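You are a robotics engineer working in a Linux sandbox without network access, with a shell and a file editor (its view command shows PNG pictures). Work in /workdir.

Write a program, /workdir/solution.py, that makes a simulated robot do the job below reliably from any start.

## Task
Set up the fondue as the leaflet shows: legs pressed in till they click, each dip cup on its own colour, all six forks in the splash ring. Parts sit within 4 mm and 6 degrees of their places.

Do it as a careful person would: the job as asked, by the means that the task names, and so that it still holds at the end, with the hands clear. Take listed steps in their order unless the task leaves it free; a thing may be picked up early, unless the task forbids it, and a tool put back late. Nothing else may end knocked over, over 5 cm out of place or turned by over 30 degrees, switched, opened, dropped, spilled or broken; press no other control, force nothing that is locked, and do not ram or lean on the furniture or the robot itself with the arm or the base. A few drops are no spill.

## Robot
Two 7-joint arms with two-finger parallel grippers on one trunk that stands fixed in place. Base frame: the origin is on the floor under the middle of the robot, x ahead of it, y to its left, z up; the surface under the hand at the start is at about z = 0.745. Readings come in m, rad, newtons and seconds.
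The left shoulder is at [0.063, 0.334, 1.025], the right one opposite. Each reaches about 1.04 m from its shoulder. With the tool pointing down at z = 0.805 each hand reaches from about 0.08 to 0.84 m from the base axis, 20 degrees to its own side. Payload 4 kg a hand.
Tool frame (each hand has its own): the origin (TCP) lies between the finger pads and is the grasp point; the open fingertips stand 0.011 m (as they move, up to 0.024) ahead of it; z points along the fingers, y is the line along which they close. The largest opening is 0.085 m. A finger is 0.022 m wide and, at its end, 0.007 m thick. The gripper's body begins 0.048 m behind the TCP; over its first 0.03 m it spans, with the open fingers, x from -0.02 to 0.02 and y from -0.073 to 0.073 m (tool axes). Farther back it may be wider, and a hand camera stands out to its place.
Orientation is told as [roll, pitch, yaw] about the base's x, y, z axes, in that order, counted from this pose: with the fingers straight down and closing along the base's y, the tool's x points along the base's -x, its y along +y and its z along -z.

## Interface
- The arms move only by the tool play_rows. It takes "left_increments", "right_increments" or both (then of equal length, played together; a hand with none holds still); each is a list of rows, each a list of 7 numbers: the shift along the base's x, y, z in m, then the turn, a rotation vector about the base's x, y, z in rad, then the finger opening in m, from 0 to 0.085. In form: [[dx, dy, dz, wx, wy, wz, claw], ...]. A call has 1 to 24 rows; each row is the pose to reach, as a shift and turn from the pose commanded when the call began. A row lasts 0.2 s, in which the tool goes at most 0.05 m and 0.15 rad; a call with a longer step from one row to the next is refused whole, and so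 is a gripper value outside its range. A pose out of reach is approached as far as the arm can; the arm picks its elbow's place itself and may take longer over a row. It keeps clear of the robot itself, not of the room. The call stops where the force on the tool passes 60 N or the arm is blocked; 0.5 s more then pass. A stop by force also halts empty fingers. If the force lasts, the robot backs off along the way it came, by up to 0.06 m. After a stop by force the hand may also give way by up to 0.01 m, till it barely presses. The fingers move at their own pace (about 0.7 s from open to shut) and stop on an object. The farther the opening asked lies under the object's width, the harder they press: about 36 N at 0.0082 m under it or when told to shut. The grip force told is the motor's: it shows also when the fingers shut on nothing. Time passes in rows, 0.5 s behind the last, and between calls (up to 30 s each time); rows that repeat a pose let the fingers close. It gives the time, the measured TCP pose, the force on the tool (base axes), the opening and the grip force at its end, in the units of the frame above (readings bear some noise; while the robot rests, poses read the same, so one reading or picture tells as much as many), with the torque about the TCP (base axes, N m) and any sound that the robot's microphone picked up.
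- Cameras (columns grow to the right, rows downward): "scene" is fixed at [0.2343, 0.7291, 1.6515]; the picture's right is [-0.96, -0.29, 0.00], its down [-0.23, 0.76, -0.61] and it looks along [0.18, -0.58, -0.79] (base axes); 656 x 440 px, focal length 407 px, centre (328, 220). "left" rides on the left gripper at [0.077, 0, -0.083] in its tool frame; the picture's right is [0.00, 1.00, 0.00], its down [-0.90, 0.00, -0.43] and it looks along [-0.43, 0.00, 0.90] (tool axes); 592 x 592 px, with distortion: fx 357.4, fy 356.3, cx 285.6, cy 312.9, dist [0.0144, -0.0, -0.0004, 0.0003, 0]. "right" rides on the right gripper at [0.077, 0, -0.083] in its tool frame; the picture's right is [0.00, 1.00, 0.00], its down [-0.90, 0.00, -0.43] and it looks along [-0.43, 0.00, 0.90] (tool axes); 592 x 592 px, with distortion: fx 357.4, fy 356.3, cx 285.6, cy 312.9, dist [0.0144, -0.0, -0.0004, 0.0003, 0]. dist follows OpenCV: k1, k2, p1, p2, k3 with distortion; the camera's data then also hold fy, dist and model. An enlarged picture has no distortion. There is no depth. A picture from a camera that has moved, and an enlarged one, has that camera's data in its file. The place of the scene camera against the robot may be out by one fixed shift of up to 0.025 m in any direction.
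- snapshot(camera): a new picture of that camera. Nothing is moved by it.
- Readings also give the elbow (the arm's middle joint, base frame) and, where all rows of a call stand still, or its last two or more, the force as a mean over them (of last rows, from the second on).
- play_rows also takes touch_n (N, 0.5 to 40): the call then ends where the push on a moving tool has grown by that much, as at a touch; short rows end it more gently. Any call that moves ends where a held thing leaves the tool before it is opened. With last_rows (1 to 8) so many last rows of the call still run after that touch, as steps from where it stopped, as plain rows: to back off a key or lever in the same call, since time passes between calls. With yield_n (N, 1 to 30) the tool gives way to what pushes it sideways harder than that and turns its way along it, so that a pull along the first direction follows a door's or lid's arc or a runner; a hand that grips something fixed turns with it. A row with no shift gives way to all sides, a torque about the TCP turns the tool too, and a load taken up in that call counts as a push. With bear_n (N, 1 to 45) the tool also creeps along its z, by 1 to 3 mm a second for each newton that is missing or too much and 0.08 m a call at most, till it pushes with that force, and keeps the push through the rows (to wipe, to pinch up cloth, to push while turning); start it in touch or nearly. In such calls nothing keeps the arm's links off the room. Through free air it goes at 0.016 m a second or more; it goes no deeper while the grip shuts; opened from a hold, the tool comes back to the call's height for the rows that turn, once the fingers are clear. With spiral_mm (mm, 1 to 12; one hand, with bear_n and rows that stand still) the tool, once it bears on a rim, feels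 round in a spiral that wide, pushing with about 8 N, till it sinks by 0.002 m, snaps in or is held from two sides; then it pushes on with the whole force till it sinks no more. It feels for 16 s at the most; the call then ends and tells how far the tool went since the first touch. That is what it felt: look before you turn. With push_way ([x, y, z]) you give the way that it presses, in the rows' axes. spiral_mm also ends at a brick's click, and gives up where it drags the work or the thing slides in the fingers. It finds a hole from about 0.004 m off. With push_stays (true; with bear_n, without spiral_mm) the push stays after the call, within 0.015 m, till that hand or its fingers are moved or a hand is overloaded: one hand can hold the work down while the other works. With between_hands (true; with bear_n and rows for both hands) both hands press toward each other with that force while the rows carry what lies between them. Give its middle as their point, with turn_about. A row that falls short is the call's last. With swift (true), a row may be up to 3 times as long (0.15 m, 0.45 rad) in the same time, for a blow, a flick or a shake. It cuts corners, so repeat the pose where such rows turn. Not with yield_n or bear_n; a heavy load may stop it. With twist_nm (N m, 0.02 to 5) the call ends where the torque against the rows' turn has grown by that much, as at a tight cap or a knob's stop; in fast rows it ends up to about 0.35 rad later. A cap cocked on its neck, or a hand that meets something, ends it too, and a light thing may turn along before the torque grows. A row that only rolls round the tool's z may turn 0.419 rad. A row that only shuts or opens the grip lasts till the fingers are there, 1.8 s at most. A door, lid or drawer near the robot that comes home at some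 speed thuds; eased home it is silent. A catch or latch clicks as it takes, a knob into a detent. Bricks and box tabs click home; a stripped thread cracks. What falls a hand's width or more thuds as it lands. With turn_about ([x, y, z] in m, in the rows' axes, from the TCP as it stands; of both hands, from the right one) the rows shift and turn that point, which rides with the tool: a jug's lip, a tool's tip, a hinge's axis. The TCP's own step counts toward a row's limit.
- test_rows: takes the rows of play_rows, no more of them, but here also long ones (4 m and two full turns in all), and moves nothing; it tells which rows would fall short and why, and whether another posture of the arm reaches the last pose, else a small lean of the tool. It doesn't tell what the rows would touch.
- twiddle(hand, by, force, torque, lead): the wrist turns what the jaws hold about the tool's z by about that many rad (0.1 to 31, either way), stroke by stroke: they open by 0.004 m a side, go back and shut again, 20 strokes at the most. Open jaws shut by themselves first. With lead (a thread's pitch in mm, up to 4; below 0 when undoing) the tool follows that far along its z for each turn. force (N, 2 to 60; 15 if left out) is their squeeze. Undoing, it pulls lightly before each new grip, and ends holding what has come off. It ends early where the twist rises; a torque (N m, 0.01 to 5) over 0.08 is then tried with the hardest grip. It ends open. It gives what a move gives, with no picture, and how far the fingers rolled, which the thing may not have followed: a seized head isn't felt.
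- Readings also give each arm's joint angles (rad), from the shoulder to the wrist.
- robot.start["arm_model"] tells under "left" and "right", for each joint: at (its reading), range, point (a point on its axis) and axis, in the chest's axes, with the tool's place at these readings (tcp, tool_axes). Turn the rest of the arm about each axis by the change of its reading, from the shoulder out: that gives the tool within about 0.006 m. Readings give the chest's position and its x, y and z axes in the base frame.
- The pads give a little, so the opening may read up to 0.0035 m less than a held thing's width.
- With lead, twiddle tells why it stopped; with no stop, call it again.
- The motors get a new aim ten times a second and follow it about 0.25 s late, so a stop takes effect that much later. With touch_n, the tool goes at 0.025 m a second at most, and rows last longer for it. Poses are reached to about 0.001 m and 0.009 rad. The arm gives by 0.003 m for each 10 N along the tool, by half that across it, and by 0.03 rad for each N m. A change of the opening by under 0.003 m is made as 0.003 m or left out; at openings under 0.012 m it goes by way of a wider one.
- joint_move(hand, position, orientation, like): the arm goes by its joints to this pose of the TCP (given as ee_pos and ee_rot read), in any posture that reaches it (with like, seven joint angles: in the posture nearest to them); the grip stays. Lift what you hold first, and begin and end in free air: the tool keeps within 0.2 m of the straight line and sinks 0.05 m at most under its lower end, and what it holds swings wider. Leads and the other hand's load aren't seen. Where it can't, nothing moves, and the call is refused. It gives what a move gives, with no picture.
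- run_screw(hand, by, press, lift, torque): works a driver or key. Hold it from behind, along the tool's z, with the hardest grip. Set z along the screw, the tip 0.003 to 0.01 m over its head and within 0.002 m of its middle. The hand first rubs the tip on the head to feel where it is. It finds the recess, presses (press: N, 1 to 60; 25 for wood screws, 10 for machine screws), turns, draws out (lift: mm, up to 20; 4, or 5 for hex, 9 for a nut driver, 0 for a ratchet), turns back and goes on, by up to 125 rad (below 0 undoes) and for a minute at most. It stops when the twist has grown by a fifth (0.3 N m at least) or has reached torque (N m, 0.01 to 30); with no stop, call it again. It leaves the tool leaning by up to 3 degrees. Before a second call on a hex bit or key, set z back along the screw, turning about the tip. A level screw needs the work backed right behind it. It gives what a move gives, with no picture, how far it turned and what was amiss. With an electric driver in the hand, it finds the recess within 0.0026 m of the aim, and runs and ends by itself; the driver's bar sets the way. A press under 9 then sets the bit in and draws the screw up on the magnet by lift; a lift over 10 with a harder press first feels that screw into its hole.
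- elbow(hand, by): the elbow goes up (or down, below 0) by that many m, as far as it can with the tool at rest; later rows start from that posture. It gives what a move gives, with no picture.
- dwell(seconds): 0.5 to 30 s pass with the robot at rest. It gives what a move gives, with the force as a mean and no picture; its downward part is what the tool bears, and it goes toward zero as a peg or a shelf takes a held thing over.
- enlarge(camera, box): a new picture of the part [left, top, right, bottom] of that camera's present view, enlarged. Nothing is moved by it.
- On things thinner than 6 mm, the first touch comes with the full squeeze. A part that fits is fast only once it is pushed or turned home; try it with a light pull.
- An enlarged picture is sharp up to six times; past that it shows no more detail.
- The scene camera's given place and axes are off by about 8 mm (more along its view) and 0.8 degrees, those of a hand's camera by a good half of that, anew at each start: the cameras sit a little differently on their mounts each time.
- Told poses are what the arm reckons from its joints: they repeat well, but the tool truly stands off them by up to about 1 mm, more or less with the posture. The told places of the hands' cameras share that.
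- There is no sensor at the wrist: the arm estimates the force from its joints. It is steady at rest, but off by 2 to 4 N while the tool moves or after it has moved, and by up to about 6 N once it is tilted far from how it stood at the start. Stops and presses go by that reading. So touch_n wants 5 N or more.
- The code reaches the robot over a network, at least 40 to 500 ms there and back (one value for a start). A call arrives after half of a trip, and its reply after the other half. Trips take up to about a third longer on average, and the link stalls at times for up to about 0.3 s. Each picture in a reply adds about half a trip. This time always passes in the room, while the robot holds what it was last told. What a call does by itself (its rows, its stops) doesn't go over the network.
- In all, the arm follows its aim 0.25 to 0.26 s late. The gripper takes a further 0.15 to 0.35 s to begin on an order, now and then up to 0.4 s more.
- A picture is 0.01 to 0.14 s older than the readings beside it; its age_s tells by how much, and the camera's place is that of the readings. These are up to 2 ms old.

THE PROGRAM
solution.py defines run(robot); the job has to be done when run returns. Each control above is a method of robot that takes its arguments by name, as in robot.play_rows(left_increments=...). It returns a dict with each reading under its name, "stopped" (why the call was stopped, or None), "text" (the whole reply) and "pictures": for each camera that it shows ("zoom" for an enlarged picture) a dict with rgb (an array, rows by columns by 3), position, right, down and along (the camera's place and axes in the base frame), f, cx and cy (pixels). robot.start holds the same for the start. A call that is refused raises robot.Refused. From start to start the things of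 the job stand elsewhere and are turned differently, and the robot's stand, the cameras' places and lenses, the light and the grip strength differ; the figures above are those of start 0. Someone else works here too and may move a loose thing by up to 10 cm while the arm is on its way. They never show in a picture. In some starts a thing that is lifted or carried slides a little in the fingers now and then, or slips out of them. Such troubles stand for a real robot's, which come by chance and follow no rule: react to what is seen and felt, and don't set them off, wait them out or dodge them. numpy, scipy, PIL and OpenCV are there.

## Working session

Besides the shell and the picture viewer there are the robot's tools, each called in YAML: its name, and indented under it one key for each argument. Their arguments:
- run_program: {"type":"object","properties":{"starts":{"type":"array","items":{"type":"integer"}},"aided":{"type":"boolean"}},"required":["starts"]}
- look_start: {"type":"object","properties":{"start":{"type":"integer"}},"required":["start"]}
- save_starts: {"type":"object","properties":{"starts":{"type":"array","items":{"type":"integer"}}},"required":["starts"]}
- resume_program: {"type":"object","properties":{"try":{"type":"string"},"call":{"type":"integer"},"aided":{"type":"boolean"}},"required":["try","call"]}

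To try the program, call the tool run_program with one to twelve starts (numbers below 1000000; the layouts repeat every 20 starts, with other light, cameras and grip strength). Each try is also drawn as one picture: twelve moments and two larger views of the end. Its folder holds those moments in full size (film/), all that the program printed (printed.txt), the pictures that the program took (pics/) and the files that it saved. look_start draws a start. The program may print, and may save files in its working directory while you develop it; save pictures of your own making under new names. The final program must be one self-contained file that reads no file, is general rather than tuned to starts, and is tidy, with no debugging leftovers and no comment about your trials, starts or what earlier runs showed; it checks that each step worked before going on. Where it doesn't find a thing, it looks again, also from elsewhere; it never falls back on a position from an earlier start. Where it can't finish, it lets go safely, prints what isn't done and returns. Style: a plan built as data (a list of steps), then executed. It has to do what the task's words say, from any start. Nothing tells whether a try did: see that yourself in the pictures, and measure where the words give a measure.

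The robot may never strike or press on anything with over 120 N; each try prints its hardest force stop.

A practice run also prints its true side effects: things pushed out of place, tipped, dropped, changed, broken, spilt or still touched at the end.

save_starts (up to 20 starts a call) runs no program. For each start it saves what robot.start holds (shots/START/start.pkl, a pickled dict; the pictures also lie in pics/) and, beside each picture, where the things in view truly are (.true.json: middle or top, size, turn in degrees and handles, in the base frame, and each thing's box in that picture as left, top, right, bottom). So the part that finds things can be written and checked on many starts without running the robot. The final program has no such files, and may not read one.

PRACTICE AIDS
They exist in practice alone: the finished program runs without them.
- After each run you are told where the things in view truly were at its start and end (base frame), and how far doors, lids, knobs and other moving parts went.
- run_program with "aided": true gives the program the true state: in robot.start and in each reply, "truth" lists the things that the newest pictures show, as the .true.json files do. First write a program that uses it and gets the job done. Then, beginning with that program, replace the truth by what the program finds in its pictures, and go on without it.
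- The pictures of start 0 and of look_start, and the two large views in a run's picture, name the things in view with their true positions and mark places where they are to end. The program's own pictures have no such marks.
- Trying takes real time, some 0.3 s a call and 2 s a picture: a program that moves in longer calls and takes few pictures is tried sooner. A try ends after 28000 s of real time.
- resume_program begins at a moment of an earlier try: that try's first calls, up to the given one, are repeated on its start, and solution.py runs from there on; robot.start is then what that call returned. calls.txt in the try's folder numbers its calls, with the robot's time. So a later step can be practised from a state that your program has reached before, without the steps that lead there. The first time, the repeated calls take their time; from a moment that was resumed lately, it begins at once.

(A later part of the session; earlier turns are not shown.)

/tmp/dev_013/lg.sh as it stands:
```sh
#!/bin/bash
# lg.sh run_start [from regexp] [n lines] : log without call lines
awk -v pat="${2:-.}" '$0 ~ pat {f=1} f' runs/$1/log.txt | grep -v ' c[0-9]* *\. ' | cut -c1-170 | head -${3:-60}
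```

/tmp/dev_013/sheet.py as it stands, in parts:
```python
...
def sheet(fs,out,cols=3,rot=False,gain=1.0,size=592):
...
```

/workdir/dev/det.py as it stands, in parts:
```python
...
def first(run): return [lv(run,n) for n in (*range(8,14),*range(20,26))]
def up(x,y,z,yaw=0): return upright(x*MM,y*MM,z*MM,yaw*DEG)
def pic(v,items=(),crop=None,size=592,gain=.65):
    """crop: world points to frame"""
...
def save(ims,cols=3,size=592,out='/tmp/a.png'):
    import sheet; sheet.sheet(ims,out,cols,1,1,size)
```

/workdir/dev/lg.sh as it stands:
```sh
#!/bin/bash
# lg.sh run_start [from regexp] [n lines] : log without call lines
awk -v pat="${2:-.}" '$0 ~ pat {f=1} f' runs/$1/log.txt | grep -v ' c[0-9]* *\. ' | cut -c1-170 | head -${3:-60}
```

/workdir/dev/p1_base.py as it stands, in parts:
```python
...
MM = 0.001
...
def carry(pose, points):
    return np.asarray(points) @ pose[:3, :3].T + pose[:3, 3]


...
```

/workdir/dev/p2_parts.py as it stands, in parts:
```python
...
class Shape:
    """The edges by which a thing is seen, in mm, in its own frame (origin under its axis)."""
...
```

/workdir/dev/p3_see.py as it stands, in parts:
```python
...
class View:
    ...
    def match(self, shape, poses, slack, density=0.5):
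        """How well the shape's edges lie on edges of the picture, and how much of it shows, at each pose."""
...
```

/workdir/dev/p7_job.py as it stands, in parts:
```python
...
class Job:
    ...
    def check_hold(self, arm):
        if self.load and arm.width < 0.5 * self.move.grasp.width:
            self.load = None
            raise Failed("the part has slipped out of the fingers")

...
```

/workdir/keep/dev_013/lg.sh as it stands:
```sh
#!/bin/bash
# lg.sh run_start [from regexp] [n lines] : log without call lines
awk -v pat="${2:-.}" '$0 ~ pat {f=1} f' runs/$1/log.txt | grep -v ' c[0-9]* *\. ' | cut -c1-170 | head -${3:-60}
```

View /tmp/a.png

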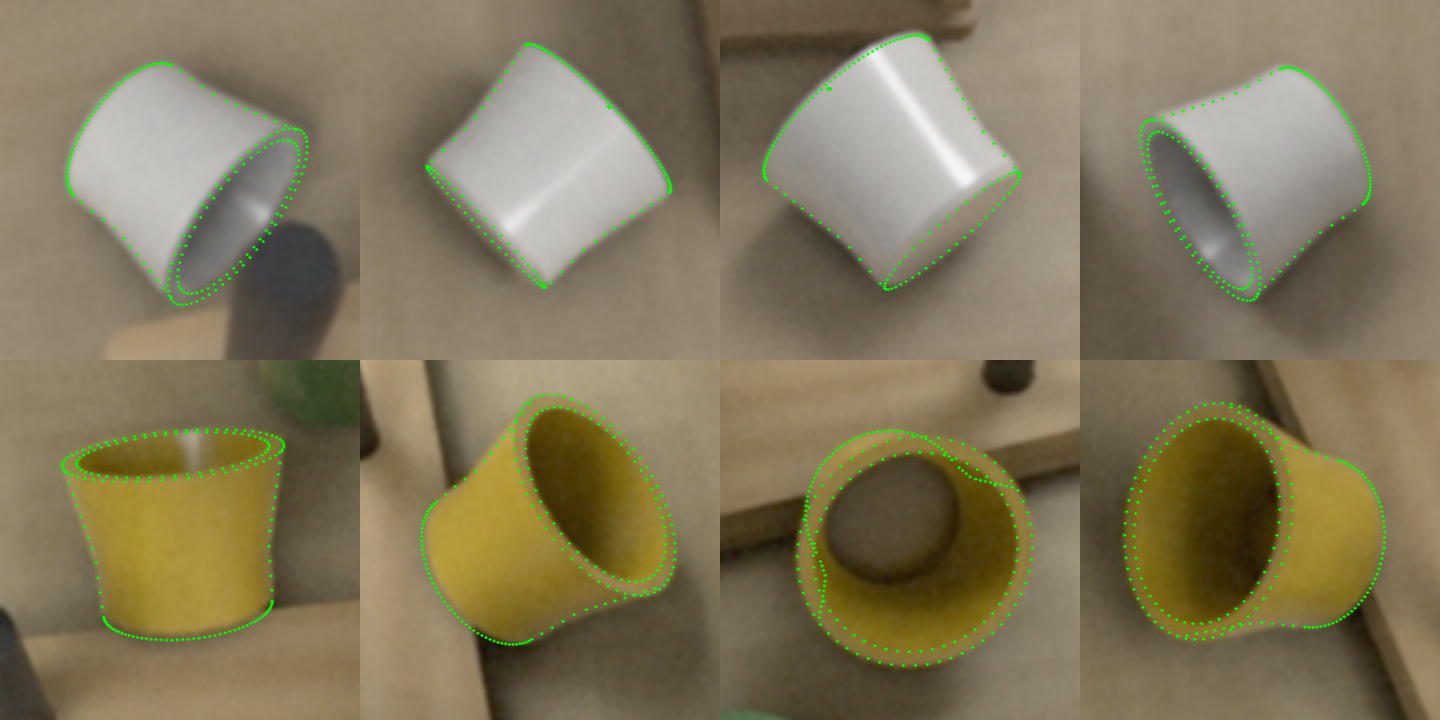

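```bash
cd /workdir; for s in 14 15 16 17 18 19; do echo "== $s"; grep -v ' c[0-9]* *\. ' runs/015_start$s/log.txt | awk '/FORCED|PRINT/{f=1} /inspect .*True/{if(f)print; f=0} f' | grep -v 'host\|review\|lies 8\|locate\|  load\|let go' | sed 's/| old.*//; s/  */ /g; s/seat \[.*/seat/; s/ c[0-9]* / /; s/the part has slipped out of the fingers/SLIP/' | grep -v 'FORCED' | awk -v s=$s '(s==14 && NR>9)||(s==17&&NR>24){exit} /yellow/&&s==15{g=1} /white/&&s==18{g=1} /inspect/{if(g){g=0;next}} !g' | cut -c1-150; done
```

```text
== 14
 102.2 PRINT burner cup: SLIP
 129.4 STOCK 2.8s 27 34 new: BUR(317,273 s0.86) 
 129.4 STEP burner cup 0.1s [317.4 272.8 745. ] yaw 0.0 tilt 0.0 left cost 1.5 lean 10->10 w 58 seat
 172.1 inspect BURNER True sure 0.91 off [ 0. 0.2 -0.3] tilt 0.4 [37]
 211.0 PRINT leg 1: SLIP
 240.0 STOCK 3.1s 42 49 new: LEG(584,283 s0.71) 
 240.0 STEP leg 1 0.2s [534.8 283. 749.1] yaw -0.0 tilt 0.1 left cost 0.6 lean 0->0 w 14 seat
 284.9 inspect LEG True sure 0.82 off [-0.1 -0.2 1.3] tilt 0.6 [53]
 362.5 PRINT blue dip cup: the part was not found
== 15
 94.6 PRINT burner cup: SLIP
 119.2 STOCK 1.7s 27 34 new: BUR(408,195 s0.43) 
 144.4 lies 4 views 35 1.6s [408.4 195.3 762. ] -> [403.1 195.9 782.8] yaw 143 tilt 0.1 sure 0.67 [35, 36, 37, 38]
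 144.4 STEP burner cup 0.1s [403.2 195.8 765.8] yaw 143.4 tilt 0.1 left cost 0.1 lean 0->0 w 58 seat
 164.6 inspect BURNER True sure 0.94 off [ 0.4 -0.7 -0.6] tilt 0.5 [41]
 178.4 PRINT flame regulator: SLIP
 213.3 STOCK 1.9s 43 50 new: REG(311,161 s0.86) 
 213.3 STEP flame regulator 0.1s [311.3 161.2 745. ] yaw -3.1 tilt 0.0 left cost 0.4 lean 0->0 w 28 seat
 242.8 inspect REGULATOR True sure 0.88 off [ 0.3 -0.4 0.1] dyaw -0.2 tilt 0.5 [53]
 281.4 PRINT leg 2: SLIP
 305.9 STOCK 1.8s 59 66 new: 
 339.1 lies 4 views 67 1.2s [586.6 220.7 752.1] -> [586.7 220.6 751.9] yaw -85 tilt 89.7 sure 0.73 [67, 68, 69, 70]
 339.1 STEP leg 2 0.5s [583.5 254.4 751.7] yaw -84.6 tilt 89.7 left cost 14.5 lean 0->0 w 14 OPEN [360.1 328.5 751.9] yaw 90.0 tilt 90.0
 391.5 lies 4 views 73 1.3s [360.6 362.6 751.3] -> [359.1 362.1 751.5] yaw -90 tilt 90.3 sure 0.80 [73, 74, 75, 76]
 391.5 STEP leg 2 0.1s [359.1 328.1 751.7] yaw -90.0 tilt 90.3 left cost 5.0 lean 45->45 w 14 seat
 438.5 inspect LEG True sure 0.76 off [-0.3 -1.1 0. ] tilt 0.5 [79]
 454.6 PRINT leg 3: SLIP
 488.4 STOCK 1.9s 81 88 new: LEG(509,213 s0.45) 
 513.1 lies 4 views 89 1.5s [508.6 213.1 783. ] -> [508.4 213.2 786.9] yaw -122 tilt 0.2 sure 0.79 [89, 90, 91, 92]
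 513.1 STEP leg 3 0.1s [508.5 213.3 752.9] yaw -121.6 tilt 0.2 left cost 0.2 lean 0->0 w 14 seat
 528.1 PRINT leg 3: SLIP
 564.2 STOCK 1.9s 94 101 new: LEG(465,174 s0.49) 
 587.7 lies 4 views 102 1.6s [465.1 174.2 783. ] -> [465.3 174.8 799.7] yaw 94 tilt 0.0 sure 0.88 [102, 103, 104, 105]
 587.7 STEP leg 3 0.1s [465.3 174.8 765.7] yaw 93.9 tilt 0.0 left cost 0.2 lean 0->0 w 14 seat
 625.8 inspect LEG True sure 0.73 off [0.2 0.1 1.6] tilt 0.4 [109]
1404.0 PRINT fork 5: SLIP
1432.1 STOCK 1.5s 214 221 new: 
1471.5 lies 4 views 222 1.3s [ 919.9 -141. 814.5] -> [ 899.1 -115.2 792.6] yaw 174 tilt 178.0 sure 0.00 [222, 223, 225]
1504.9 lies 4 views 226 1.6s [ 532.4 -146.6 756.8] -> [ 532.3 -146.8 757.4] yaw 76 tilt 98.6 sure 0.77 [226, 227, 228, 229]
1504.9 STEP fork 5 0.1s [562.8 -28. 775.8] yaw 75.6 tilt 98.6 right cost 4.2 lean 39->60 w 14 seat
1530.7 REFUSED joint_move it found no way there; nothing moved
1546.7 inspect FORK True sure 0.81 off [ 0.3 0.2 -1. ] tilt 0.1 [232]
1608.1 PRINT The fondue is set up.
1608.1 peak MB 353 cpu 177
== 16
 97.3 PRINT burner cup: SLIP
 120.5 STOCK 1.6s 27 34 new: BUR(364,164 s0.46) 
 143.6 lies 4 views 35 1.7s [364.2 163.7 762. ] -> [358.9 163.9 783.6] yaw -13 tilt 0.4 sure 0.62 [35, 36, 37, 38]
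 143.6 STEP burner cup 0.1s [358.7 163.9 766.6] yaw -12.8 tilt 0.4 left cost 0.6 lean 0->0 w 58 seat
 185.9 inspect BURNER True sure 0.90 off [-0.5 0.3 -0.1] tilt 0.4 [41]
 206.1 PRINT flame regulator: SLIP
 236.4 STOCK 1.9s 43 50 new: REG(249,360 s0.82) 
 236.4 STEP flame regulator 0.1s [248.9 359.8 745. ] yaw -0.6 tilt 0.0 left cost 2.7 lean 30->30 w 28 seat
 275.7 inspect REGULATOR True sure 0.72 off [ 0.4 0.3 -0.1] dyaw 2.5 tilt 0.5 [53]
 290.0 PRINT leg 1: SLIP
 318.1 STOCK 1.4s 55 62 new: LEG(457,388 s0.75) 
 318.1 STEP leg 1 0.2s [456.7 387.6 749. ] yaw -0.0 tilt 0.0 left cost 0.9 lean 0->0 w 14 seat
 362.2 inspect LEG True sure 0.80 off [0.3 0.1 1.2] tilt 0.4 [66]
 378.1 PRINT leg 2: SLIP
 404.8 STOCK 1.7s 68 75 new: LEG(504,374 s0.77) 
 404.8 STEP leg 2 0.1s [504.1 373.7 749. ] yaw 0.0 tilt 0.0 left cost 0.9 lean 0->0 w 14 seat
 450.4 inspect LEG True sure 0.82 off [-0.1 -0.3 1.7] tilt 0.6 [79]
 578.6 PRINT green dip cup: the fingers did not close on the part
 608.0 STOCK 1.9s 96 103 new: CUPg(609,124 s0.84) 
 608.0 STEP green dip cup 0.1s [609.1 123.7 745. ] yaw 0.0 tilt 0.0 left cost 1.1 lean 0->0 w 53 seat
 655.8 inspect CUP green True sure 0.93 off [-0.4 0.4 0. ] tilt 0.3 [108]
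 670.5 PRINT pot ring: SLIP
 695.6 STOCK 3.1s 110 117 new: POT(386,537 s0.78) 
 695.6 STEP pot ring 0.1s [385.8 537.1 745. ] yaw -40.4 tilt 0.0 left cost 0.5 lean 0->0 w 8 seat
 726.1 inspect POT_RING True sure 0.71 off [-0.2 -0.7 0.2] dyaw 0.1 tilt 0.3 [120]
 759.6 PRINT pot: SLIP
 802.0 STOCK 2.7s 122 129 new: POT(362,-223 s0.75) 
 802.0 STEP pot 0.1s [ 361.7 -223. 745. ] yaw 46.9 tilt 0.0 right cost 2.2 lean 0->0 w 5 seat
 837.1 inspect POT True sure 0.84 off [ 0.3 -1.3 0.6] dyaw 3.0 tilt 0.1 [132]
 864.5 PRINT splash ring: SLIP
 891.7 STOCK 2.6s 134 141 new: SPL(590,512 s0.75) 
 891.7 STEP splash ring 0.0s [590.2 512.3 745. ] yaw -14.0 tilt 0.0 left cost 0.6 lean 0->0 w 57 seat
 925.0 inspect SPLASH_RING True sure 0.84 off [-0.3 -0.2 -0.1] dyaw 0.1 tilt 0.2 [144]
 941.9 PRINT fork 1: SLIP
 971.9 STOCK 1.3s 146 153 new: FOR(492,-97 s0.82) 
 971.9 STEP fork 1 0.4s [491.9 -97.3 757. ] yaw 0.0 tilt 0.0 right cost 2.4 lean 10->10 w 14 seat
1003.9 inspect FORK True sure 0.88 off [-0.3 -0.6 -1. ] tilt 0.3 [157]
1018.6 PRINT fork 2: SLIP
1046.1 STOCK 1.2s 159 166 new: FOR(541,-106 s0.82) 
1046.1 STEP fork 2 0.3s [ 540.9 -106. 757. ] yaw 0.0 tilt 0.0 left cost 1.4 lean 20->20 w 14 seat
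1078.2 inspect FORK True sure 0.83 off [-0.1 0.4 2.6] tilt 0.2 [170]
1148.7 PRINT fork 5: SLIP
1196.5 INSPECT4 FORK False sure 0.18 off [-1. -1.3 -0.8] tilt 1.2 [188, 189, 190, 191]
1196.5 STOCK 1.4s 180 187 new: FOR(533,-149 s0.78) 
1196.5 STEP fork 5 0.1s [ 525.8 -194.4 756.9] yaw -0.0 tilt 0.2 right cost 1.9 lean 10->10 w 14 seat
1238.1 inspect FORK True sure 0.82 off [-0.3 -0.3 -0.1] tilt 0.2 [195]
1293.0 PRINT The fondue is set up.
1293.0 peak MB 335 cpu 98
== 17
 142.3 PRINT flame regulator: SLIP
 173.9 STOCK 1.9s 30 37 new: REG(658,365 s0.80) 
 173.9 STEP flame regulator 0.1s [658.4 364.8 745. ] yaw 5.2 tilt 0.0 left cost 0.5 lean 0->0 w 28 seat
 214.7 inspect REGULATOR True sure 0.89 off [-0.3 0.1 0.3] dyaw 5.2 tilt 0.5 [40]
 237.5 PRINT flame regulator: the part does not sit right
 279.6 STOCK 0.0s 45 52 new: 
 279.6 STEP flame regulator 0.1s [438.8 34.8 779.8] yaw -112.6 tilt 1.1 right cost 0.2 lean 1->0 w 28 seat
 307.1 inspect REGULATOR True sure 0.87 off [ 0.2 -0.2 0.1] dyaw -0.1 tilt 0.6 [55]
 334.0 PRINT leg 1: SLIP
 368.0 STOCK 1.3s 57 64 new: 
 401.4 lies 4 views 65 1.2s [699.3 114.5 753.3] -> [699.4 114.8 751.7] yaw 90 tilt 90.1 sure 0.77 [65, 66, 67, 68]
 401.4 STEP leg 1 1.2s [454.7 272.8 749.4] yaw -0.0 tilt 0.0 left cost 0.7 lean 0->0 w 14 seat
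 459.1 inspect LEG True sure 0.82 off [-0.1 -0.1 1.2] tilt 0.8 [72]
 492.0 PRINT leg 3: no grasp reaches the part
 525.1 STOCK 0.0s 77 84 new: 
 551.2 lies 4 views 85 1.5s [699.4 114.8 751.7] -> [699.4 114.8 751.3] yaw 90 tilt 90.1 sure 0.81 [85, 86, 87, 88]
 551.2 PRINT leg 3: no grasp reaches the part
 598.9 STOCK 0.0s 89 96 new: 
 623.5 lies 4 views 97 1.6s [699.4 114.8 751.3] -> [700. 113.9 752.4] yaw 90 tilt 90.2 sure 0.80 [97, 98, 99, 100]
 623.5 PRINT leg 3: no grasp reaches the part
 667.2 STOCK 0.0s 101 108 new: 
 693.6 lies 4 views 109 1.7s [700. 113.9 752.4] -> [699.4 114.7 751.8] yaw 90 tilt 90.3 sure 0.82 [109, 110, 111, 112]
 693.6 PRINT leg 3: no grasp reaches the part
 740.0 STOCK 0.0s 113 120 new: 
== 18
 121.3 PRINT burner cup: SLIP
 152.2 STOCK 1.6s 27 34 new: BUR(271,192 s0.91) 
 152.2 STEP burner cup 0.1s [271.2 191.9 745. ] yaw 0.0 tilt 0.0 right cost 1.1 lean 0->0 w 58 seat
 187.1 inspect BURNER True sure 0.83 off [-0.6 0. 0. ] tilt 0.4 [37]
 285.3 PRINT leg 2: SLIP
 320.0 STOCK 1.7s 50 57 new: LEG(182,525 s0.36) 
 334.4 lies 1 views 58 0.3s [181.6 524.7 783. ] -> [194.7 442.3 814.6] yaw -78 tilt 68.4 sure 0.30 [58]
 366.2 lies 4 views 59 1.1s [562.2 124.6 752.8] -> [562.4 124.7 752.2] yaw -170 tilt 90.1 sure 0.79 [59, 60, 61, 62]
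 366.2 STEP leg 2 0.5s [528.9 118.6 752.3] yaw -169.8 tilt 90.1 left cost 11.9 lean 30->30 w 14 OPEN [352.7 237.7 751.9] yaw 90.0 tilt 90.0
 438.4 lies 4 views 65 1.2s [352.5 271.6 752.8] -> [352.5 271.5 751.9] yaw 90 tilt 89.7 sure 0.82 [65, 66, 67, 68]
 438.4 STEP leg 2 0.1s [352.4 237.5 751.7] yaw 89.8 tilt 89.7 left cost 4.0 lean 30->60 w 14 seat
 457.0 REFUSED joint_move it found no way there; nothing moved
 465.3 PRINT leg 2: the arm was stopped on its way
 526.2 STOCK 0.0s 71 78 new: 
 553.5 lies 4 views 79 1.4s [352.6 271.4 752.5] -> [352.2 269.8 752.2] yaw 90 tilt 89.8 sure 0.82 [79, 80, 81, 82]
 553.5 STEP leg 2 0.1s [352.2 235.8 752.1] yaw 90.0 tilt 89.8 left cost 5.1 lean 30->60 w 14 seat
 605.9 inspect LEG True sure 0.75 off [0.7 1.7 0.5] tilt 0.2 [85]
 630.0 PRINT leg 3: SLIP
 668.6 STOCK 2.1s 87 94 new: LEG(388,68 s0.51) 
 698.6 lies 4 views 95 1.6s [387.8 68.1 783. ] -> [387.8 68. 800.4] yaw -107 tilt 0.1 sure 0.88 [95, 96, 97, 98]
 698.6 STEP leg 3 0.1s [387.8 68.1 766.4] yaw -106.6 tilt 0.1 right cost 0.2 lean 0->0 w 14 seat
 745.1 inspect LEG True sure 0.79 off [0.1 0.1 1.3] tilt 0.9 [102]
1349.4 PRINT green dip cup: SLIP
1385.1 STOCK 1.7s 166 173 new: CUPg(551,-42 s0.81) 
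1385.1 STEP green dip cup 0.1s [551.1 -41.8 745. ] yaw 0.0 tilt 0.0 right cost 0.2 lean 0->0 w 53 seat
1417.8 inspect CUP green True sure 0.87 off [-0.2 -0.6 -0.3] tilt 0.4 [176]
1487.5 PRINT pot: SLIP
1529.2 STOCK 2.5s 181 188 new: POT(339,-458 s0.66) 
1529.2 STEP pot 0.1s [ 339.2 -457.9 745. ] yaw -28.6 tilt 0.0 right cost 1.7 lean 0->0 w 5 seat
1575.6 inspect POT True sure 0.76 off [-0.2 1.3 0.4] dyaw -0.4 tilt 0.2 [191]
1606.4 PRINT splash ring: SLIP
1643.3 STOCK 2.7s 193 200 new: SPL(679,392 s0.69) 
1643.3 STEP splash ring 0.0s [678.7 391.6 745. ] yaw 26.0 tilt 0.0 left cost 0.9 lean 0->0 w 57 seat
1660.6 PRINT splash ring: the part is not where it was
1695.8 STOCK 2.5s 202 209 new: SPL(582,377 s0.70) 
1695.8 STEP splash ring 0.0s [582.2 377.4 745. ] yaw 27.1 tilt 0.0 left cost 1.0 lean 0->0 w 57 seat
1733.0 inspect SPLASH_RING True sure 0.80 off [0.1 0.1 0.2] dyaw -0.1 tilt 0.1 [212]
1756.7 PRINT fork 1: SLIP
1793.8 STOCK 1.4s 214 221 new: FOR(457,-340 s0.80) 
1793.8 STEP fork 1 0.3s [ 513.5 -254.9 757.2] yaw 0.0 tilt 0.5 right cost 2.0 lean 11->10 w 14 seat
1831.8 inspect FORK True sure 0.78 off [-0.9 -0.6 -1.5] tilt 0.4 [225]
1880.0 PRINT fork 3: SLIP
1913.3 STOCK 1.3s 231 238 new: FOR(457,-342 s0.73) 
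1913.3 STEP fork 3 0.2s [ 457.1 -341.6 757. ] yaw 0.0 tilt 0.0 right cost 1.7 lean 10->10 w 14 seat
1949.7 inspect FORK True sure 0.79 off [-0.5 0.1 -1.9] tilt 0.6 [242]
1997.0 PRINT fork 5: SLIP
2031.7 STOCK 1.2s 248 255 new: FOR(459,-296 s0.81) 
2031.7 STEP fork 5 0.1s [ 459.3 -295.7 757. ] yaw -0.0 tilt 0.0 right cost 0.4 lean 0->0 w 14 seat
2070.2 inspect FORK True sure 0.75 off [-0.3 0.1 -2.1] tilt 0.6 [259]
2138.2 PRINT The fondue is set up.
2138.2 peak MB 354 cpu 172
== 19
 101.1 PRINT burner cup: SLIP
 126.5 STOCK 3.9s 27 34 new: BUR(319,376 s0.93) POT(362,581 s0.80) 
 126.5 STEP burner cup 0.1s [318.7 376.4 745. ] yaw 0.0 tilt 0.0 left cost 1.5 lean 10->10 w 58 seat
 168.6 inspect BURNER True sure 0.93 off [-0.4 -0. -0.3] tilt 0.3 [37]
 213.6 PRINT leg 1: SLIP
 241.1 STOCK 2.0s 42 49 new: LEG(512,211 s0.46) 
 266.0 lies 4 views 50 1.3s [512.3 211.2 783. ] -> [512.6 211.5 800.5] yaw -107 tilt 0.1 sure 0.81 [50, 51, 52, 53]
 266.0 STEP leg 1 0.2s [564.5 335.5 749.4] yaw -0.0 tilt 0.2 left cost 0.5 lean 0->0 w 14 seat
 315.6 inspect LEG True sure 0.81 off [-0.1 -0.1 1.5] tilt 0.6 [57]
 356.2 PRINT leg 3: SLIP
 382.3 STOCK 1.4s 63 70 new: 
 412.7 lies 4 views 71 1.4s [519.8 187.9 774. ] -> [519.7 188.2 772.9] yaw -144 tilt 88.7 sure 0.71 [71, 72, 73, 74]
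 412.7 STEP leg 3 0.2s [547.3 208. 772.2] yaw -144.2 tilt 88.7 left cost 4.4 lean 29->60 w 14 seat
 470.7 inspect LEG True sure 0.70 off [-0. 0.3 0.9] tilt 0.1 [77]
 497.4 PRINT white dip cup: SLIP
 527.2 STOCK 1.7s 79 86 new: CUPw(441,110 s0.37) 
 550.8 lies 4 views 87 1.8s [441.1 109.9 765. ] -> [439.6 112.7 775.3] yaw 127 tilt 152.6 sure 0.56 [87, 88, 89, 90]
 550.8 STEP white dip cup 3.8s [434.1 120. 793. ] yaw 127.2 tilt 152.6 left cost 16.0 lean 33->37 w 45 OPEN [335.2 416.9 766.8] yaw -90.0 tilt 83.0
 569.5 PRINT white dip cup: the fingers met something on the way down
 604.4 STOCK 0.0s 91 98 new: 
 626.7 lies 4 views 99 2.2s [439.6 112.7 775.3] -> [435.6 112.4 777.7] yaw 171 tilt 150.3 sure 0.45 [99, 100, 101, 102]
 676.8 lies 4 views 103 2.0s [ 691.1 -143.4 769.1] -> [ 691.6 -142.9 769.3] yaw -74 tilt 82.7 sure 0.58 [103, 104, 105, 106]
 676.8 STEP white dip cup 0.4s [ 686.2 -123.8 766.8] yaw -74.4 tilt 82.7 right cost 0.8 lean 38->45 w 52 OPEN [ 695.2 -343. 745. ] yaw -90.0 tilt 0.0
 736.0 lies 3 views 108 1.6s [ 695.9 -342.1 765.3] -> [ 695.4 -342.2 765.6] yaw 112 tilt 0.3 sure 0.72 [108, 109, 110]
 736.0 STEP white dip cup 0.1s [ 695.4 -342.3 745.6] yaw 112.3 tilt 0.3 right cost 0.2 lean 0->0 w 53 seat
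 762.5 inspect CUP white True sure 0.94 off [-0. -0.2 0.2] tilt 0.4 [113]
 789.0 PRINT blue dip cup: SLIP
 814.9 STOCK 1.9s 115 122 new: 
 857.1 lies 4 views 123 2.0s [423.3 421.1 767.3] -> [423.7 420.3 769.1] yaw 155 tilt 81.8 sure 0.65 [123, 124, 125, 126]
 857.1 STEP blue dip cup 0.3s [441.7 412.1 766.2] yaw 155.3 tilt 81.8 left cost 5.9 lean 39->45 w 52 OPEN [375.2 397. 745. ] yaw -105.0 tilt 0.0
 926.0 lies 4 views 128 1.9s [375.4 397.2 764.2] -> [374.2 399.5 765. ] yaw 4 tilt 0.1 sure 0.84 [128, 129, 130, 131]
 926.0 STEP blue dip cup 0.1s [374.1 399.5 745. ] yaw 3.9 tilt 0.1 left cost 0.2 lean 0->0 w 53 seat
 954.5 inspect CUP blue True sure 0.94 off [-0.5 -0.6 0.1] tilt 0.1 [135]
1011.4 PRINT green dip cup: SLIP
1049.3 STOCK 1.7s 142 149 new: 
1088.1 lies 4 views 150 0.9s [865.7 748.8 862.4] -> [883.2 756.6 893.9] yaw -154 tilt 117.8 sure 0.00 [150, 153]
1119.2 lies 4 views 154 1.6s [549.4 72.5 774.1] -> [550.3 72.6 773.4] yaw 0 tilt 46.6 sure 0.65 [154, 155, 156, 157]
1119.2 STEP green dip cup 0.4s [535.8 72.5 759.6] yaw 0.2 tilt 46.6 left cost 1.5 lean 2->45 w 52 OPEN [375.2 397. 745. ] yaw -90.0 tilt 0.0
1191.9 lies 4 views 159 1.8s [375.6 396.7 764.2] -> [374.6 398. 765.1] yaw -16 tilt 0.1 sure 0.84 [159, 160, 161, 162]
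1191.9 STEP green dip cup 0.1s [374.5 398. 745.1] yaw -16.5 tilt 0.1 left cost 0.6 lean 0->0 w 53 seat
1215.9 inspect CUP green True sure 0.91 off [-0.8 -0.8 -0. ] tilt 0.1 [165]
1281.8 PRINT splash ring: SLIP
1315.6 STOCK 2.6s 173 180 new: SPL(517,527 s0.75) 
1315.6 STEP splash ring 0.0s [516.9 527.4 745. ] yaw 0.2 tilt 0.0 left cost 0.2 lean 0->0 w 57 seat
1347.5 inspect SPLASH_RING True sure 0.81 off [ 0. 0.3 -0. ] dyaw 0.0 tilt 0.2 [183]
1512.1 PRINT fork 6: SLIP
1545.2 STOCK 1.3s 205 212 new: 
1575.3 lies 4 views 213 1.5s [ 551.8 -222.8 890.3] -> [ 551.5 -222.6 890.8] yaw -142 tilt 30.0 sure 0.68 [213, 214, 215, 216]
1575.3 STEP fork 6 0.2s [ 600.3 -184.4 783.4] yaw -141.9 tilt 30.0 right cost 0.5 lean 30->0 w 14 seat
1605.7 inspect FORK True sure 0.85 off [-1. 0.3 -1.6] tilt 0.3 [219]
1645.5 PRINT The fondue is set up.
1645.5 peak MB 360 cpu 172
```

```bash
cd /workdir; f(){ dev/lg.sh "$@" | grep -v 'host\|review\|STOCK' | sed 's/  */ /g'; }; f 015_start17 'STEP flame' 22; f 015_start16 '802.0.*STEP pot' 7;  f 015_start16 '236.4.*STEP' 7; grep leaflet runs/015_start17/log.txt; grep -A8 -B6 REFUSED runs/015_start18/log.txt | cut -c1-260;  grep -A3 -B2 REFUSED runs/015_start15/log.txt | cut -c1-200; python3 - <<'EOF'
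import sys; sys.path.insert(0,'dev'); import cv2,sheet,glob
sheet.sheet([cv2.imread(f) for f in sorted(glob.glob('runs/015_start17/o06[5-8]_lies.jpg'))],'/tmp/a.png',4,1,1,400)
EOF
```

```text
 123.6 c48 STEP flame regulator 0.1s [658.1 365. 745. ] yaw 10.6 tilt 0.0 left cost 0.1 lean 0->0 w 28 seat [440. 34.5 780. ] yaw -27.8 tilt 0.0
 131.5 c53 locate REGULATOR sure 0.84 d [0.1 0.5 0. ] dyaw -0.0 [658.2 365.5 745. ] yaw 10.6 tilt 0.0 [29]
 139.2 c56 FORCED SLIP play_rows 0 3
 142.3 c58 PRINT flame regulator: the part has slipped out of the fingers
 173.9 c76 STEP flame regulator 0.1s [658.4 364.8 745. ] yaw 5.2 tilt 0.0 left cost 0.5 lean 0->0 w 28 seat [439.3 34.6 780. ] yaw -117.8 tilt 0.0
 191.1 c81 locate REGULATOR sure 0.87 d [-0.7 0.5 0. ] dyaw -0.1 [657.7 365.3 745. ] yaw 5.1 tilt 0.0 [38]
 206.5 c88 load 0.67 0.67 slid [ 0.6 0. -0.5] turned deg [-0. 0.2 -0.2] foot [ 0.7 0. -0.5] [39]
 211.4 c90 let go at [439.7 34.5 780.1] yaw -117.8 tilt 0.2 level 35.1
 214.7 c93 inspect REGULATOR True sure 0.89 off [-0.3 0.1 0.3] dyaw 5.2 tilt 0.5 [40]
 237.5 c102 INSPECT4 REGULATOR True sure 0.86 off [-0.8 -0. 0.8] dyaw 5.2 tilt 0.1 [41, 42, 43, 44]
 237.5 c102 PRINT flame regulator: the part does not sit right
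 279.6 c119 STEP flame regulator 0.1s [438.8 34.8 779.8] yaw -112.6 tilt 1.1 right cost 0.2 lean 1->0 w 28 seat [439.6 35. 780. ] yaw -117.8 tilt 0.0
 287.4 c122 locate REGULATOR sure 0.84 d [-0.1 0.3 -0. ] dyaw -0.1 [438.7 35.1 779.8] yaw -112.7 tilt 1.1 [53]
 299.3 c129 load 0.71 0.70 slid [ 0.6 0.6 -0.8] turned deg [-0.9 0.9 -0.4] foot [ 0.8 0.9 -0.8] [54]
 304.0 c131 let go at [439.1 34.2 780.4] yaw -117.8 tilt 0.2 level 35.4
 307.1 c134 inspect REGULATOR True sure 0.87 off [ 0.2 -0.2 0.1] dyaw -0.1 tilt 0.6 [55]
 802.0 c420 STEP pot 0.1s [ 361.7 -223. 745. ] yaw 46.9 tilt 0.0 right cost 2.2 lean 0->0 w 5 seat [408.9 128.9 826. ] yaw -69.9 tilt 0.0
 813.8 c424 locate POT sure 0.77 d [ 0.7 -0. 0. ] dyaw 0.3 [ 362.4 -223. 745. ] yaw 47.2 tilt 0.0 [130]
 830.6 c431 load 0.50 0.73 slid [ 0.4 -0.4 6.6] turned deg [-0.4 3.1 -0.1] foot [4. 0.1 7. ] [131]
 834.5 c433 let go at [409.6 129. 825.3] yaw -70.0 tilt 0.2 level 80.3
 837.1 c436 inspect POT True sure 0.84 off [ 0.3 -1.3 0.6] dyaw 3.0 tilt 0.1 [132]
 837.1 c436 STEP splash ring 0.0s [604.1 531.5 746.2] yaw -11.6 tilt 0.4 left cost 0.3 lean 0->0 w 57 seat [408.9 127.5 904.7] yaw -29.9 tilt 0.0
 236.4 c113 STEP flame regulator 0.1s [248.9 359.8 745. ] yaw -0.6 tilt 0.0 left cost 2.7 lean 30->30 w 28 seat [408.6 130. 780. ] yaw 150.1 tilt 0.0
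 257.2 c118 locate REGULATOR sure 0.71 d [ 0.2 -0.4 0. ] dyaw -0.2 [249.1 359.4 745. ] yaw -0.7 tilt 0.0 [51]
 269.6 c125 load 0.46 0.30 slid [ 0.4 -0.8 -1.4] turned deg [ 0.1 -0.4 -2.9] foot [ 0.2 -1.2 -1.4] [52]
 273.3 c127 let go at [409.5 129.9 780.6] yaw 150.2 tilt 0.5 level 35.6
 275.7 c130 inspect REGULATOR True sure 0.72 off [ 0.4 0.3 -0.1] dyaw 2.5 tilt 0.5 [53]
 275.7 c130 STEP leg 1 0.2s [456.7 387.1 749.9] yaw 0.0 tilt 0.0 left cost 0.1 lean 0->0 w 14 seat [371.8 64.2 753. ] yaw -59.9 tilt 0.0
  69.9 c31 leaflet [708.2  22.7 745. ] yaw 0.8 tilt 0.0 0.80 1.0s
 442.5 c185      . joint l  [352.7 301.2 859.9] F [-1.9, 1.5, -2.5] w 27.6 q3 0.002 q7 -0.611 
 446.5 c186      . play_ l  [352.5 300.9 854.2] F [-2.6, 1.0, -2.4] w 27.6 q3 -0.002 q7 -0.593 
 447.7 c187      . play_ l {'touch_n': 7} [353.1 301.1 772.3] F [-1.2, -0.4, -1.0] w 27.6 q3 -0.093 q7 -0.344 
 452.0 c188      . play_ l  [352.9 301.1 772.2] F [-1.5, -0.4, -1.1] w 13.6 q3 -0.094 q7 -0.342 
 453.8 c189      . play_ l  [352.3 301.3 872.4] F [-2.3, 1.8, -0.2] w 13.6 q3 0.023 q7 -0.642 
 455.8 c190      . play_ l  [352.3 301.2 872. ] F [-2.4, 2.3, -0.2] w 13.6 q3 0.021 q7 -0.641 
 457.0 c191    REFUSED joint_move it found no way there; nothing moved
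 457.0 c192      . play_ l  [450.8  37.7 899.7] F [-1.3, 0.5, 0.4] w 13.6 q3 0.956 q7 -3.058 ['left hand out of reach, approached as far as the arm can: row 21 (row 21: joint 6, 7 at its end (1 is at the shoulder); short by 0.009 m and 0.052 rad']
 463.0 c193      . play_ l  [450.8  37.8 900.4] F [-1.0, -0.3, 0.6] w 13.6 q3 0.955 q7 -3.058 ['left hand out of reach, approached as far as the arm can: row 1 (row 1: joint 6, 7 at its end (1 is at the shoulder); short by 0.014 m and 0.087 rad)']
 464.2 c194      . play_ l  [450.1  37.2 899.2] F [-1.8, 0.1, 1.6] w 13.6 q3 0.956 q7 -3.058 ['left hand out of reach, approached as far as the arm can: row 1 (row 1: joint 6, 7 at its end (1 is at the shoulder); short by 0.013 m and 0.087 rad)']
 465.3 c194 PRINT leg 2: the arm was stopped on its way
 465.3 c195      . play_ l  [448.8  38.1 910. ] F [-1.8, -0.3, -0.1] w 13.6 q3 0.958 q7 -3.067 
 466.7 c196      . joint l  [352.6 300.9 872.2] F [-1.6, 1.2, -2.1] w 13.6 q3 0.031 q7 -0.637 
 475.4 c197      . play_ l  [352.9 301.3 810.3] F [-0.3, 1.8, -2.2] w 13.6 q3 -0.021 q7 -0.452 
 476.8 c199    load 0.83 0.46 slid [ 0.9  0.4 -1.2] turned deg [ 0.2 -0.3  0.2] foot [ 0.7  0.2 -1.4] [69, 70]
1526.7 c724      . play_ r  [ 523.6 -180.5  962.6] F [0.7, 1.0, -0.1] w 13.1 q3 0.037 q7 1.963 
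1529.3 c725      . play_ r  [ 523.5 -181.3 1013.8] F [2.7, 1.2, -1.1] w 13.1 q3 0.051 q7 1.834 
1530.7 c726    REFUSED joint_move it found no way there; nothing moved
1530.7 c727      . play_ r  [ 477.2   -6.1 1127.8] F [1.5, -1.2, -3.2] w 13.1 q3 0.265 q7 -0.895 
1536.1 c728      . play_ r  [ 471.3   15.6 1142.5] F [1.3, 0.3, -2.0] w 13.1 q3 0.298 q7 -1.162 
1537.4 c729      . play_ r  [ 471.3   15.3 1104.5] F [0.5, 0.2, -1.4] w 13.1 q3 0.291 q7 -1.07 
```

View /tmp/a.png

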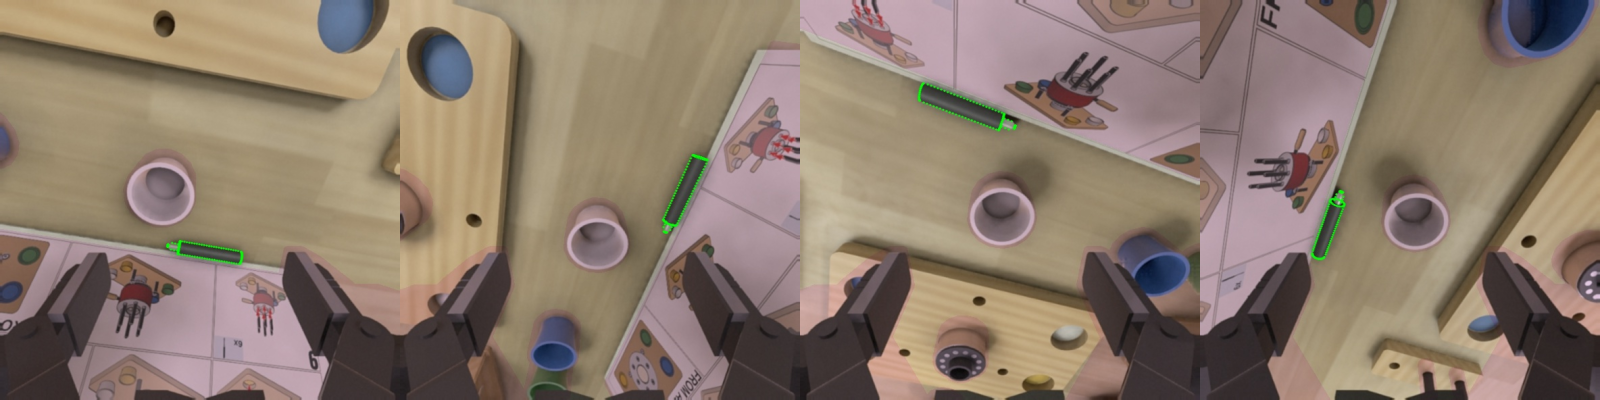

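```bash
cd /workdir; python3 - <<'EOF'
import sys; sys.path.insert(0,'dev'); import cv2,sheet,glob
L=[]
for f in ['015_start17/o029_loc','015_start17/o038_loc','015_start17/o039_load','015_start16/o052_load','015_start16/o130_loc','015_start16/o131_load']:
    im=cv2.imread(f'runs/{f}.jpg'); L.append(im[130:400,170:440] if 'o13' not in f else im)
sheet.sheet(L,'/tmp/a.png',3,1,1,500)
EOF
grep -A3 '191.1' runs/015_start17/log.txt | cut -c1-150
```

```text
 191.1 c81    locate REGULATOR sure 0.87 d [-0.7  0.5  0. ] dyaw -0.1 [657.7 365.3 745. ] yaw 5.1 tilt 0.0 [38]
 191.1 c82      . play_ l {'touch_n': 7} [657.9 365.6 780.7] F [0.3, 0.9, -1.7] w 48.0 q3 -0.014 q7 1.011 
 194.8 c83      . play_ l  [657.9 365.7 780.7] F [0.3, 0.9, -1.5] w 27.2 q3 -0.014 q7 1.011 
 196.8 c84      . play_ l  [657.7 364.9 840.9] F [1.7, 1.9, -1.9] w 27.2 q3 -0.019 q7 1.007 
 198.6 c85      . play_ l  [657.7 365.5 880.4] F [2.0, 1.3, -1.9] w 27.2 q3 -0.023 q7 1.007 
```

View /tmp/a.png

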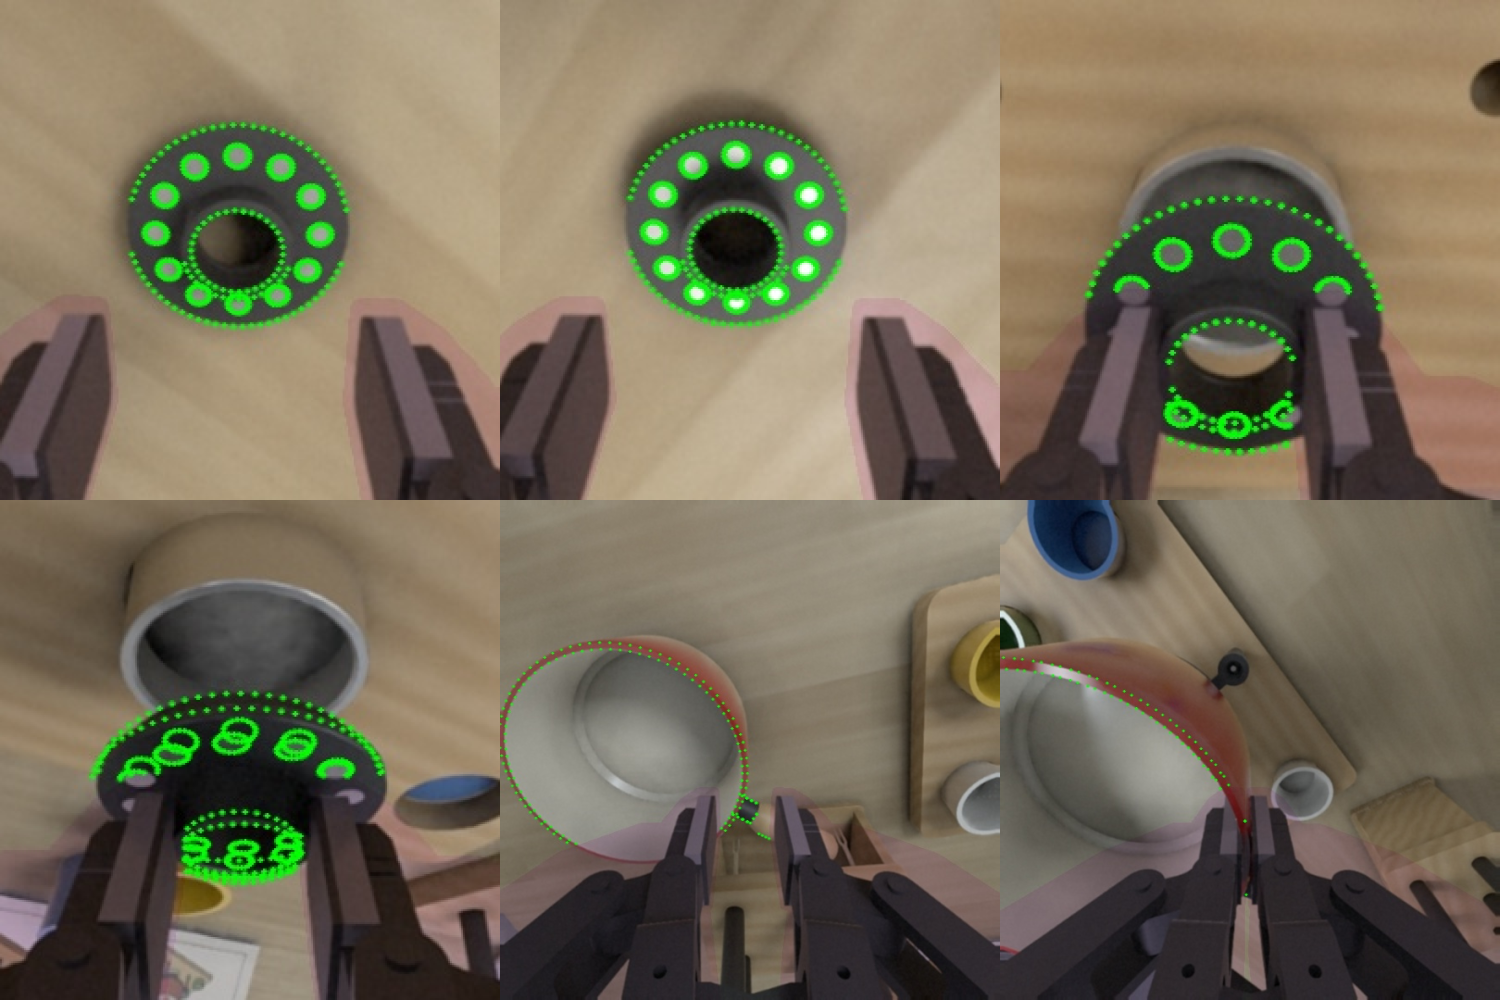

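```bash
cd /workdir; grep -m1 STOCK runs/015_start14/log.txt | cut -c1-400; python3 - <<'EOF'
import sys; sys.path.insert(0,'dev')
exec(open('dev/det.py').read())
V=first('015_start14'); ims=[]
def box(a,b,z0,z1):
    c=[(-a,-b),(a,-b),(a,b),(-a,b)]
    return Shape(lines=[((*c[i],z),(*c[(i+1)%4],z)) for i in range(4) for z in (z0,z1)])
R=up(585,283,745); S=up(514.5,-195,745)
for P,sh,h in ((R,box(75,20,0,15.3),.05),(S,box(50,70,0,90),.12)):
    vs=sorted(V,key=lambda v:-v.match(sh,P[None],MM)[1][0]/np.linalg.norm(v.camera[:3,3]-P[:3,3]))[:3]
    ims+=[pic(v,[(sh,P)],carry(P,[(x,y,z) for x in(-.08,.08) for y in(-.06,.06) for z in(0,h)]),500) for v in vs]
save(ims,3,500)
EOF
```

```text
  58.4 c31 STOCK 20.8s 8 25 new: CUPw(255,225 s0.89) CUPy(585,51 s0.89) BUR(296,322 s0.89) CUPg(594,158 s0.78) REG(395,332 s0.77) POT(352,480 s0.75) LEG(535,283 s0.70) FOR(539,-150 s0.70) FOR(489,-150 s0.69) LEG(585,283 s0.69) SPL(590,470 s0.68) FOR(489,-240 s0.66) FOR(489,-195 s0.66) FOR(539,-240 s0.66) LEG(635,283 s0.65) POT(305,-235 s0.64) FOR(539,-195 s0.58) | old:
```

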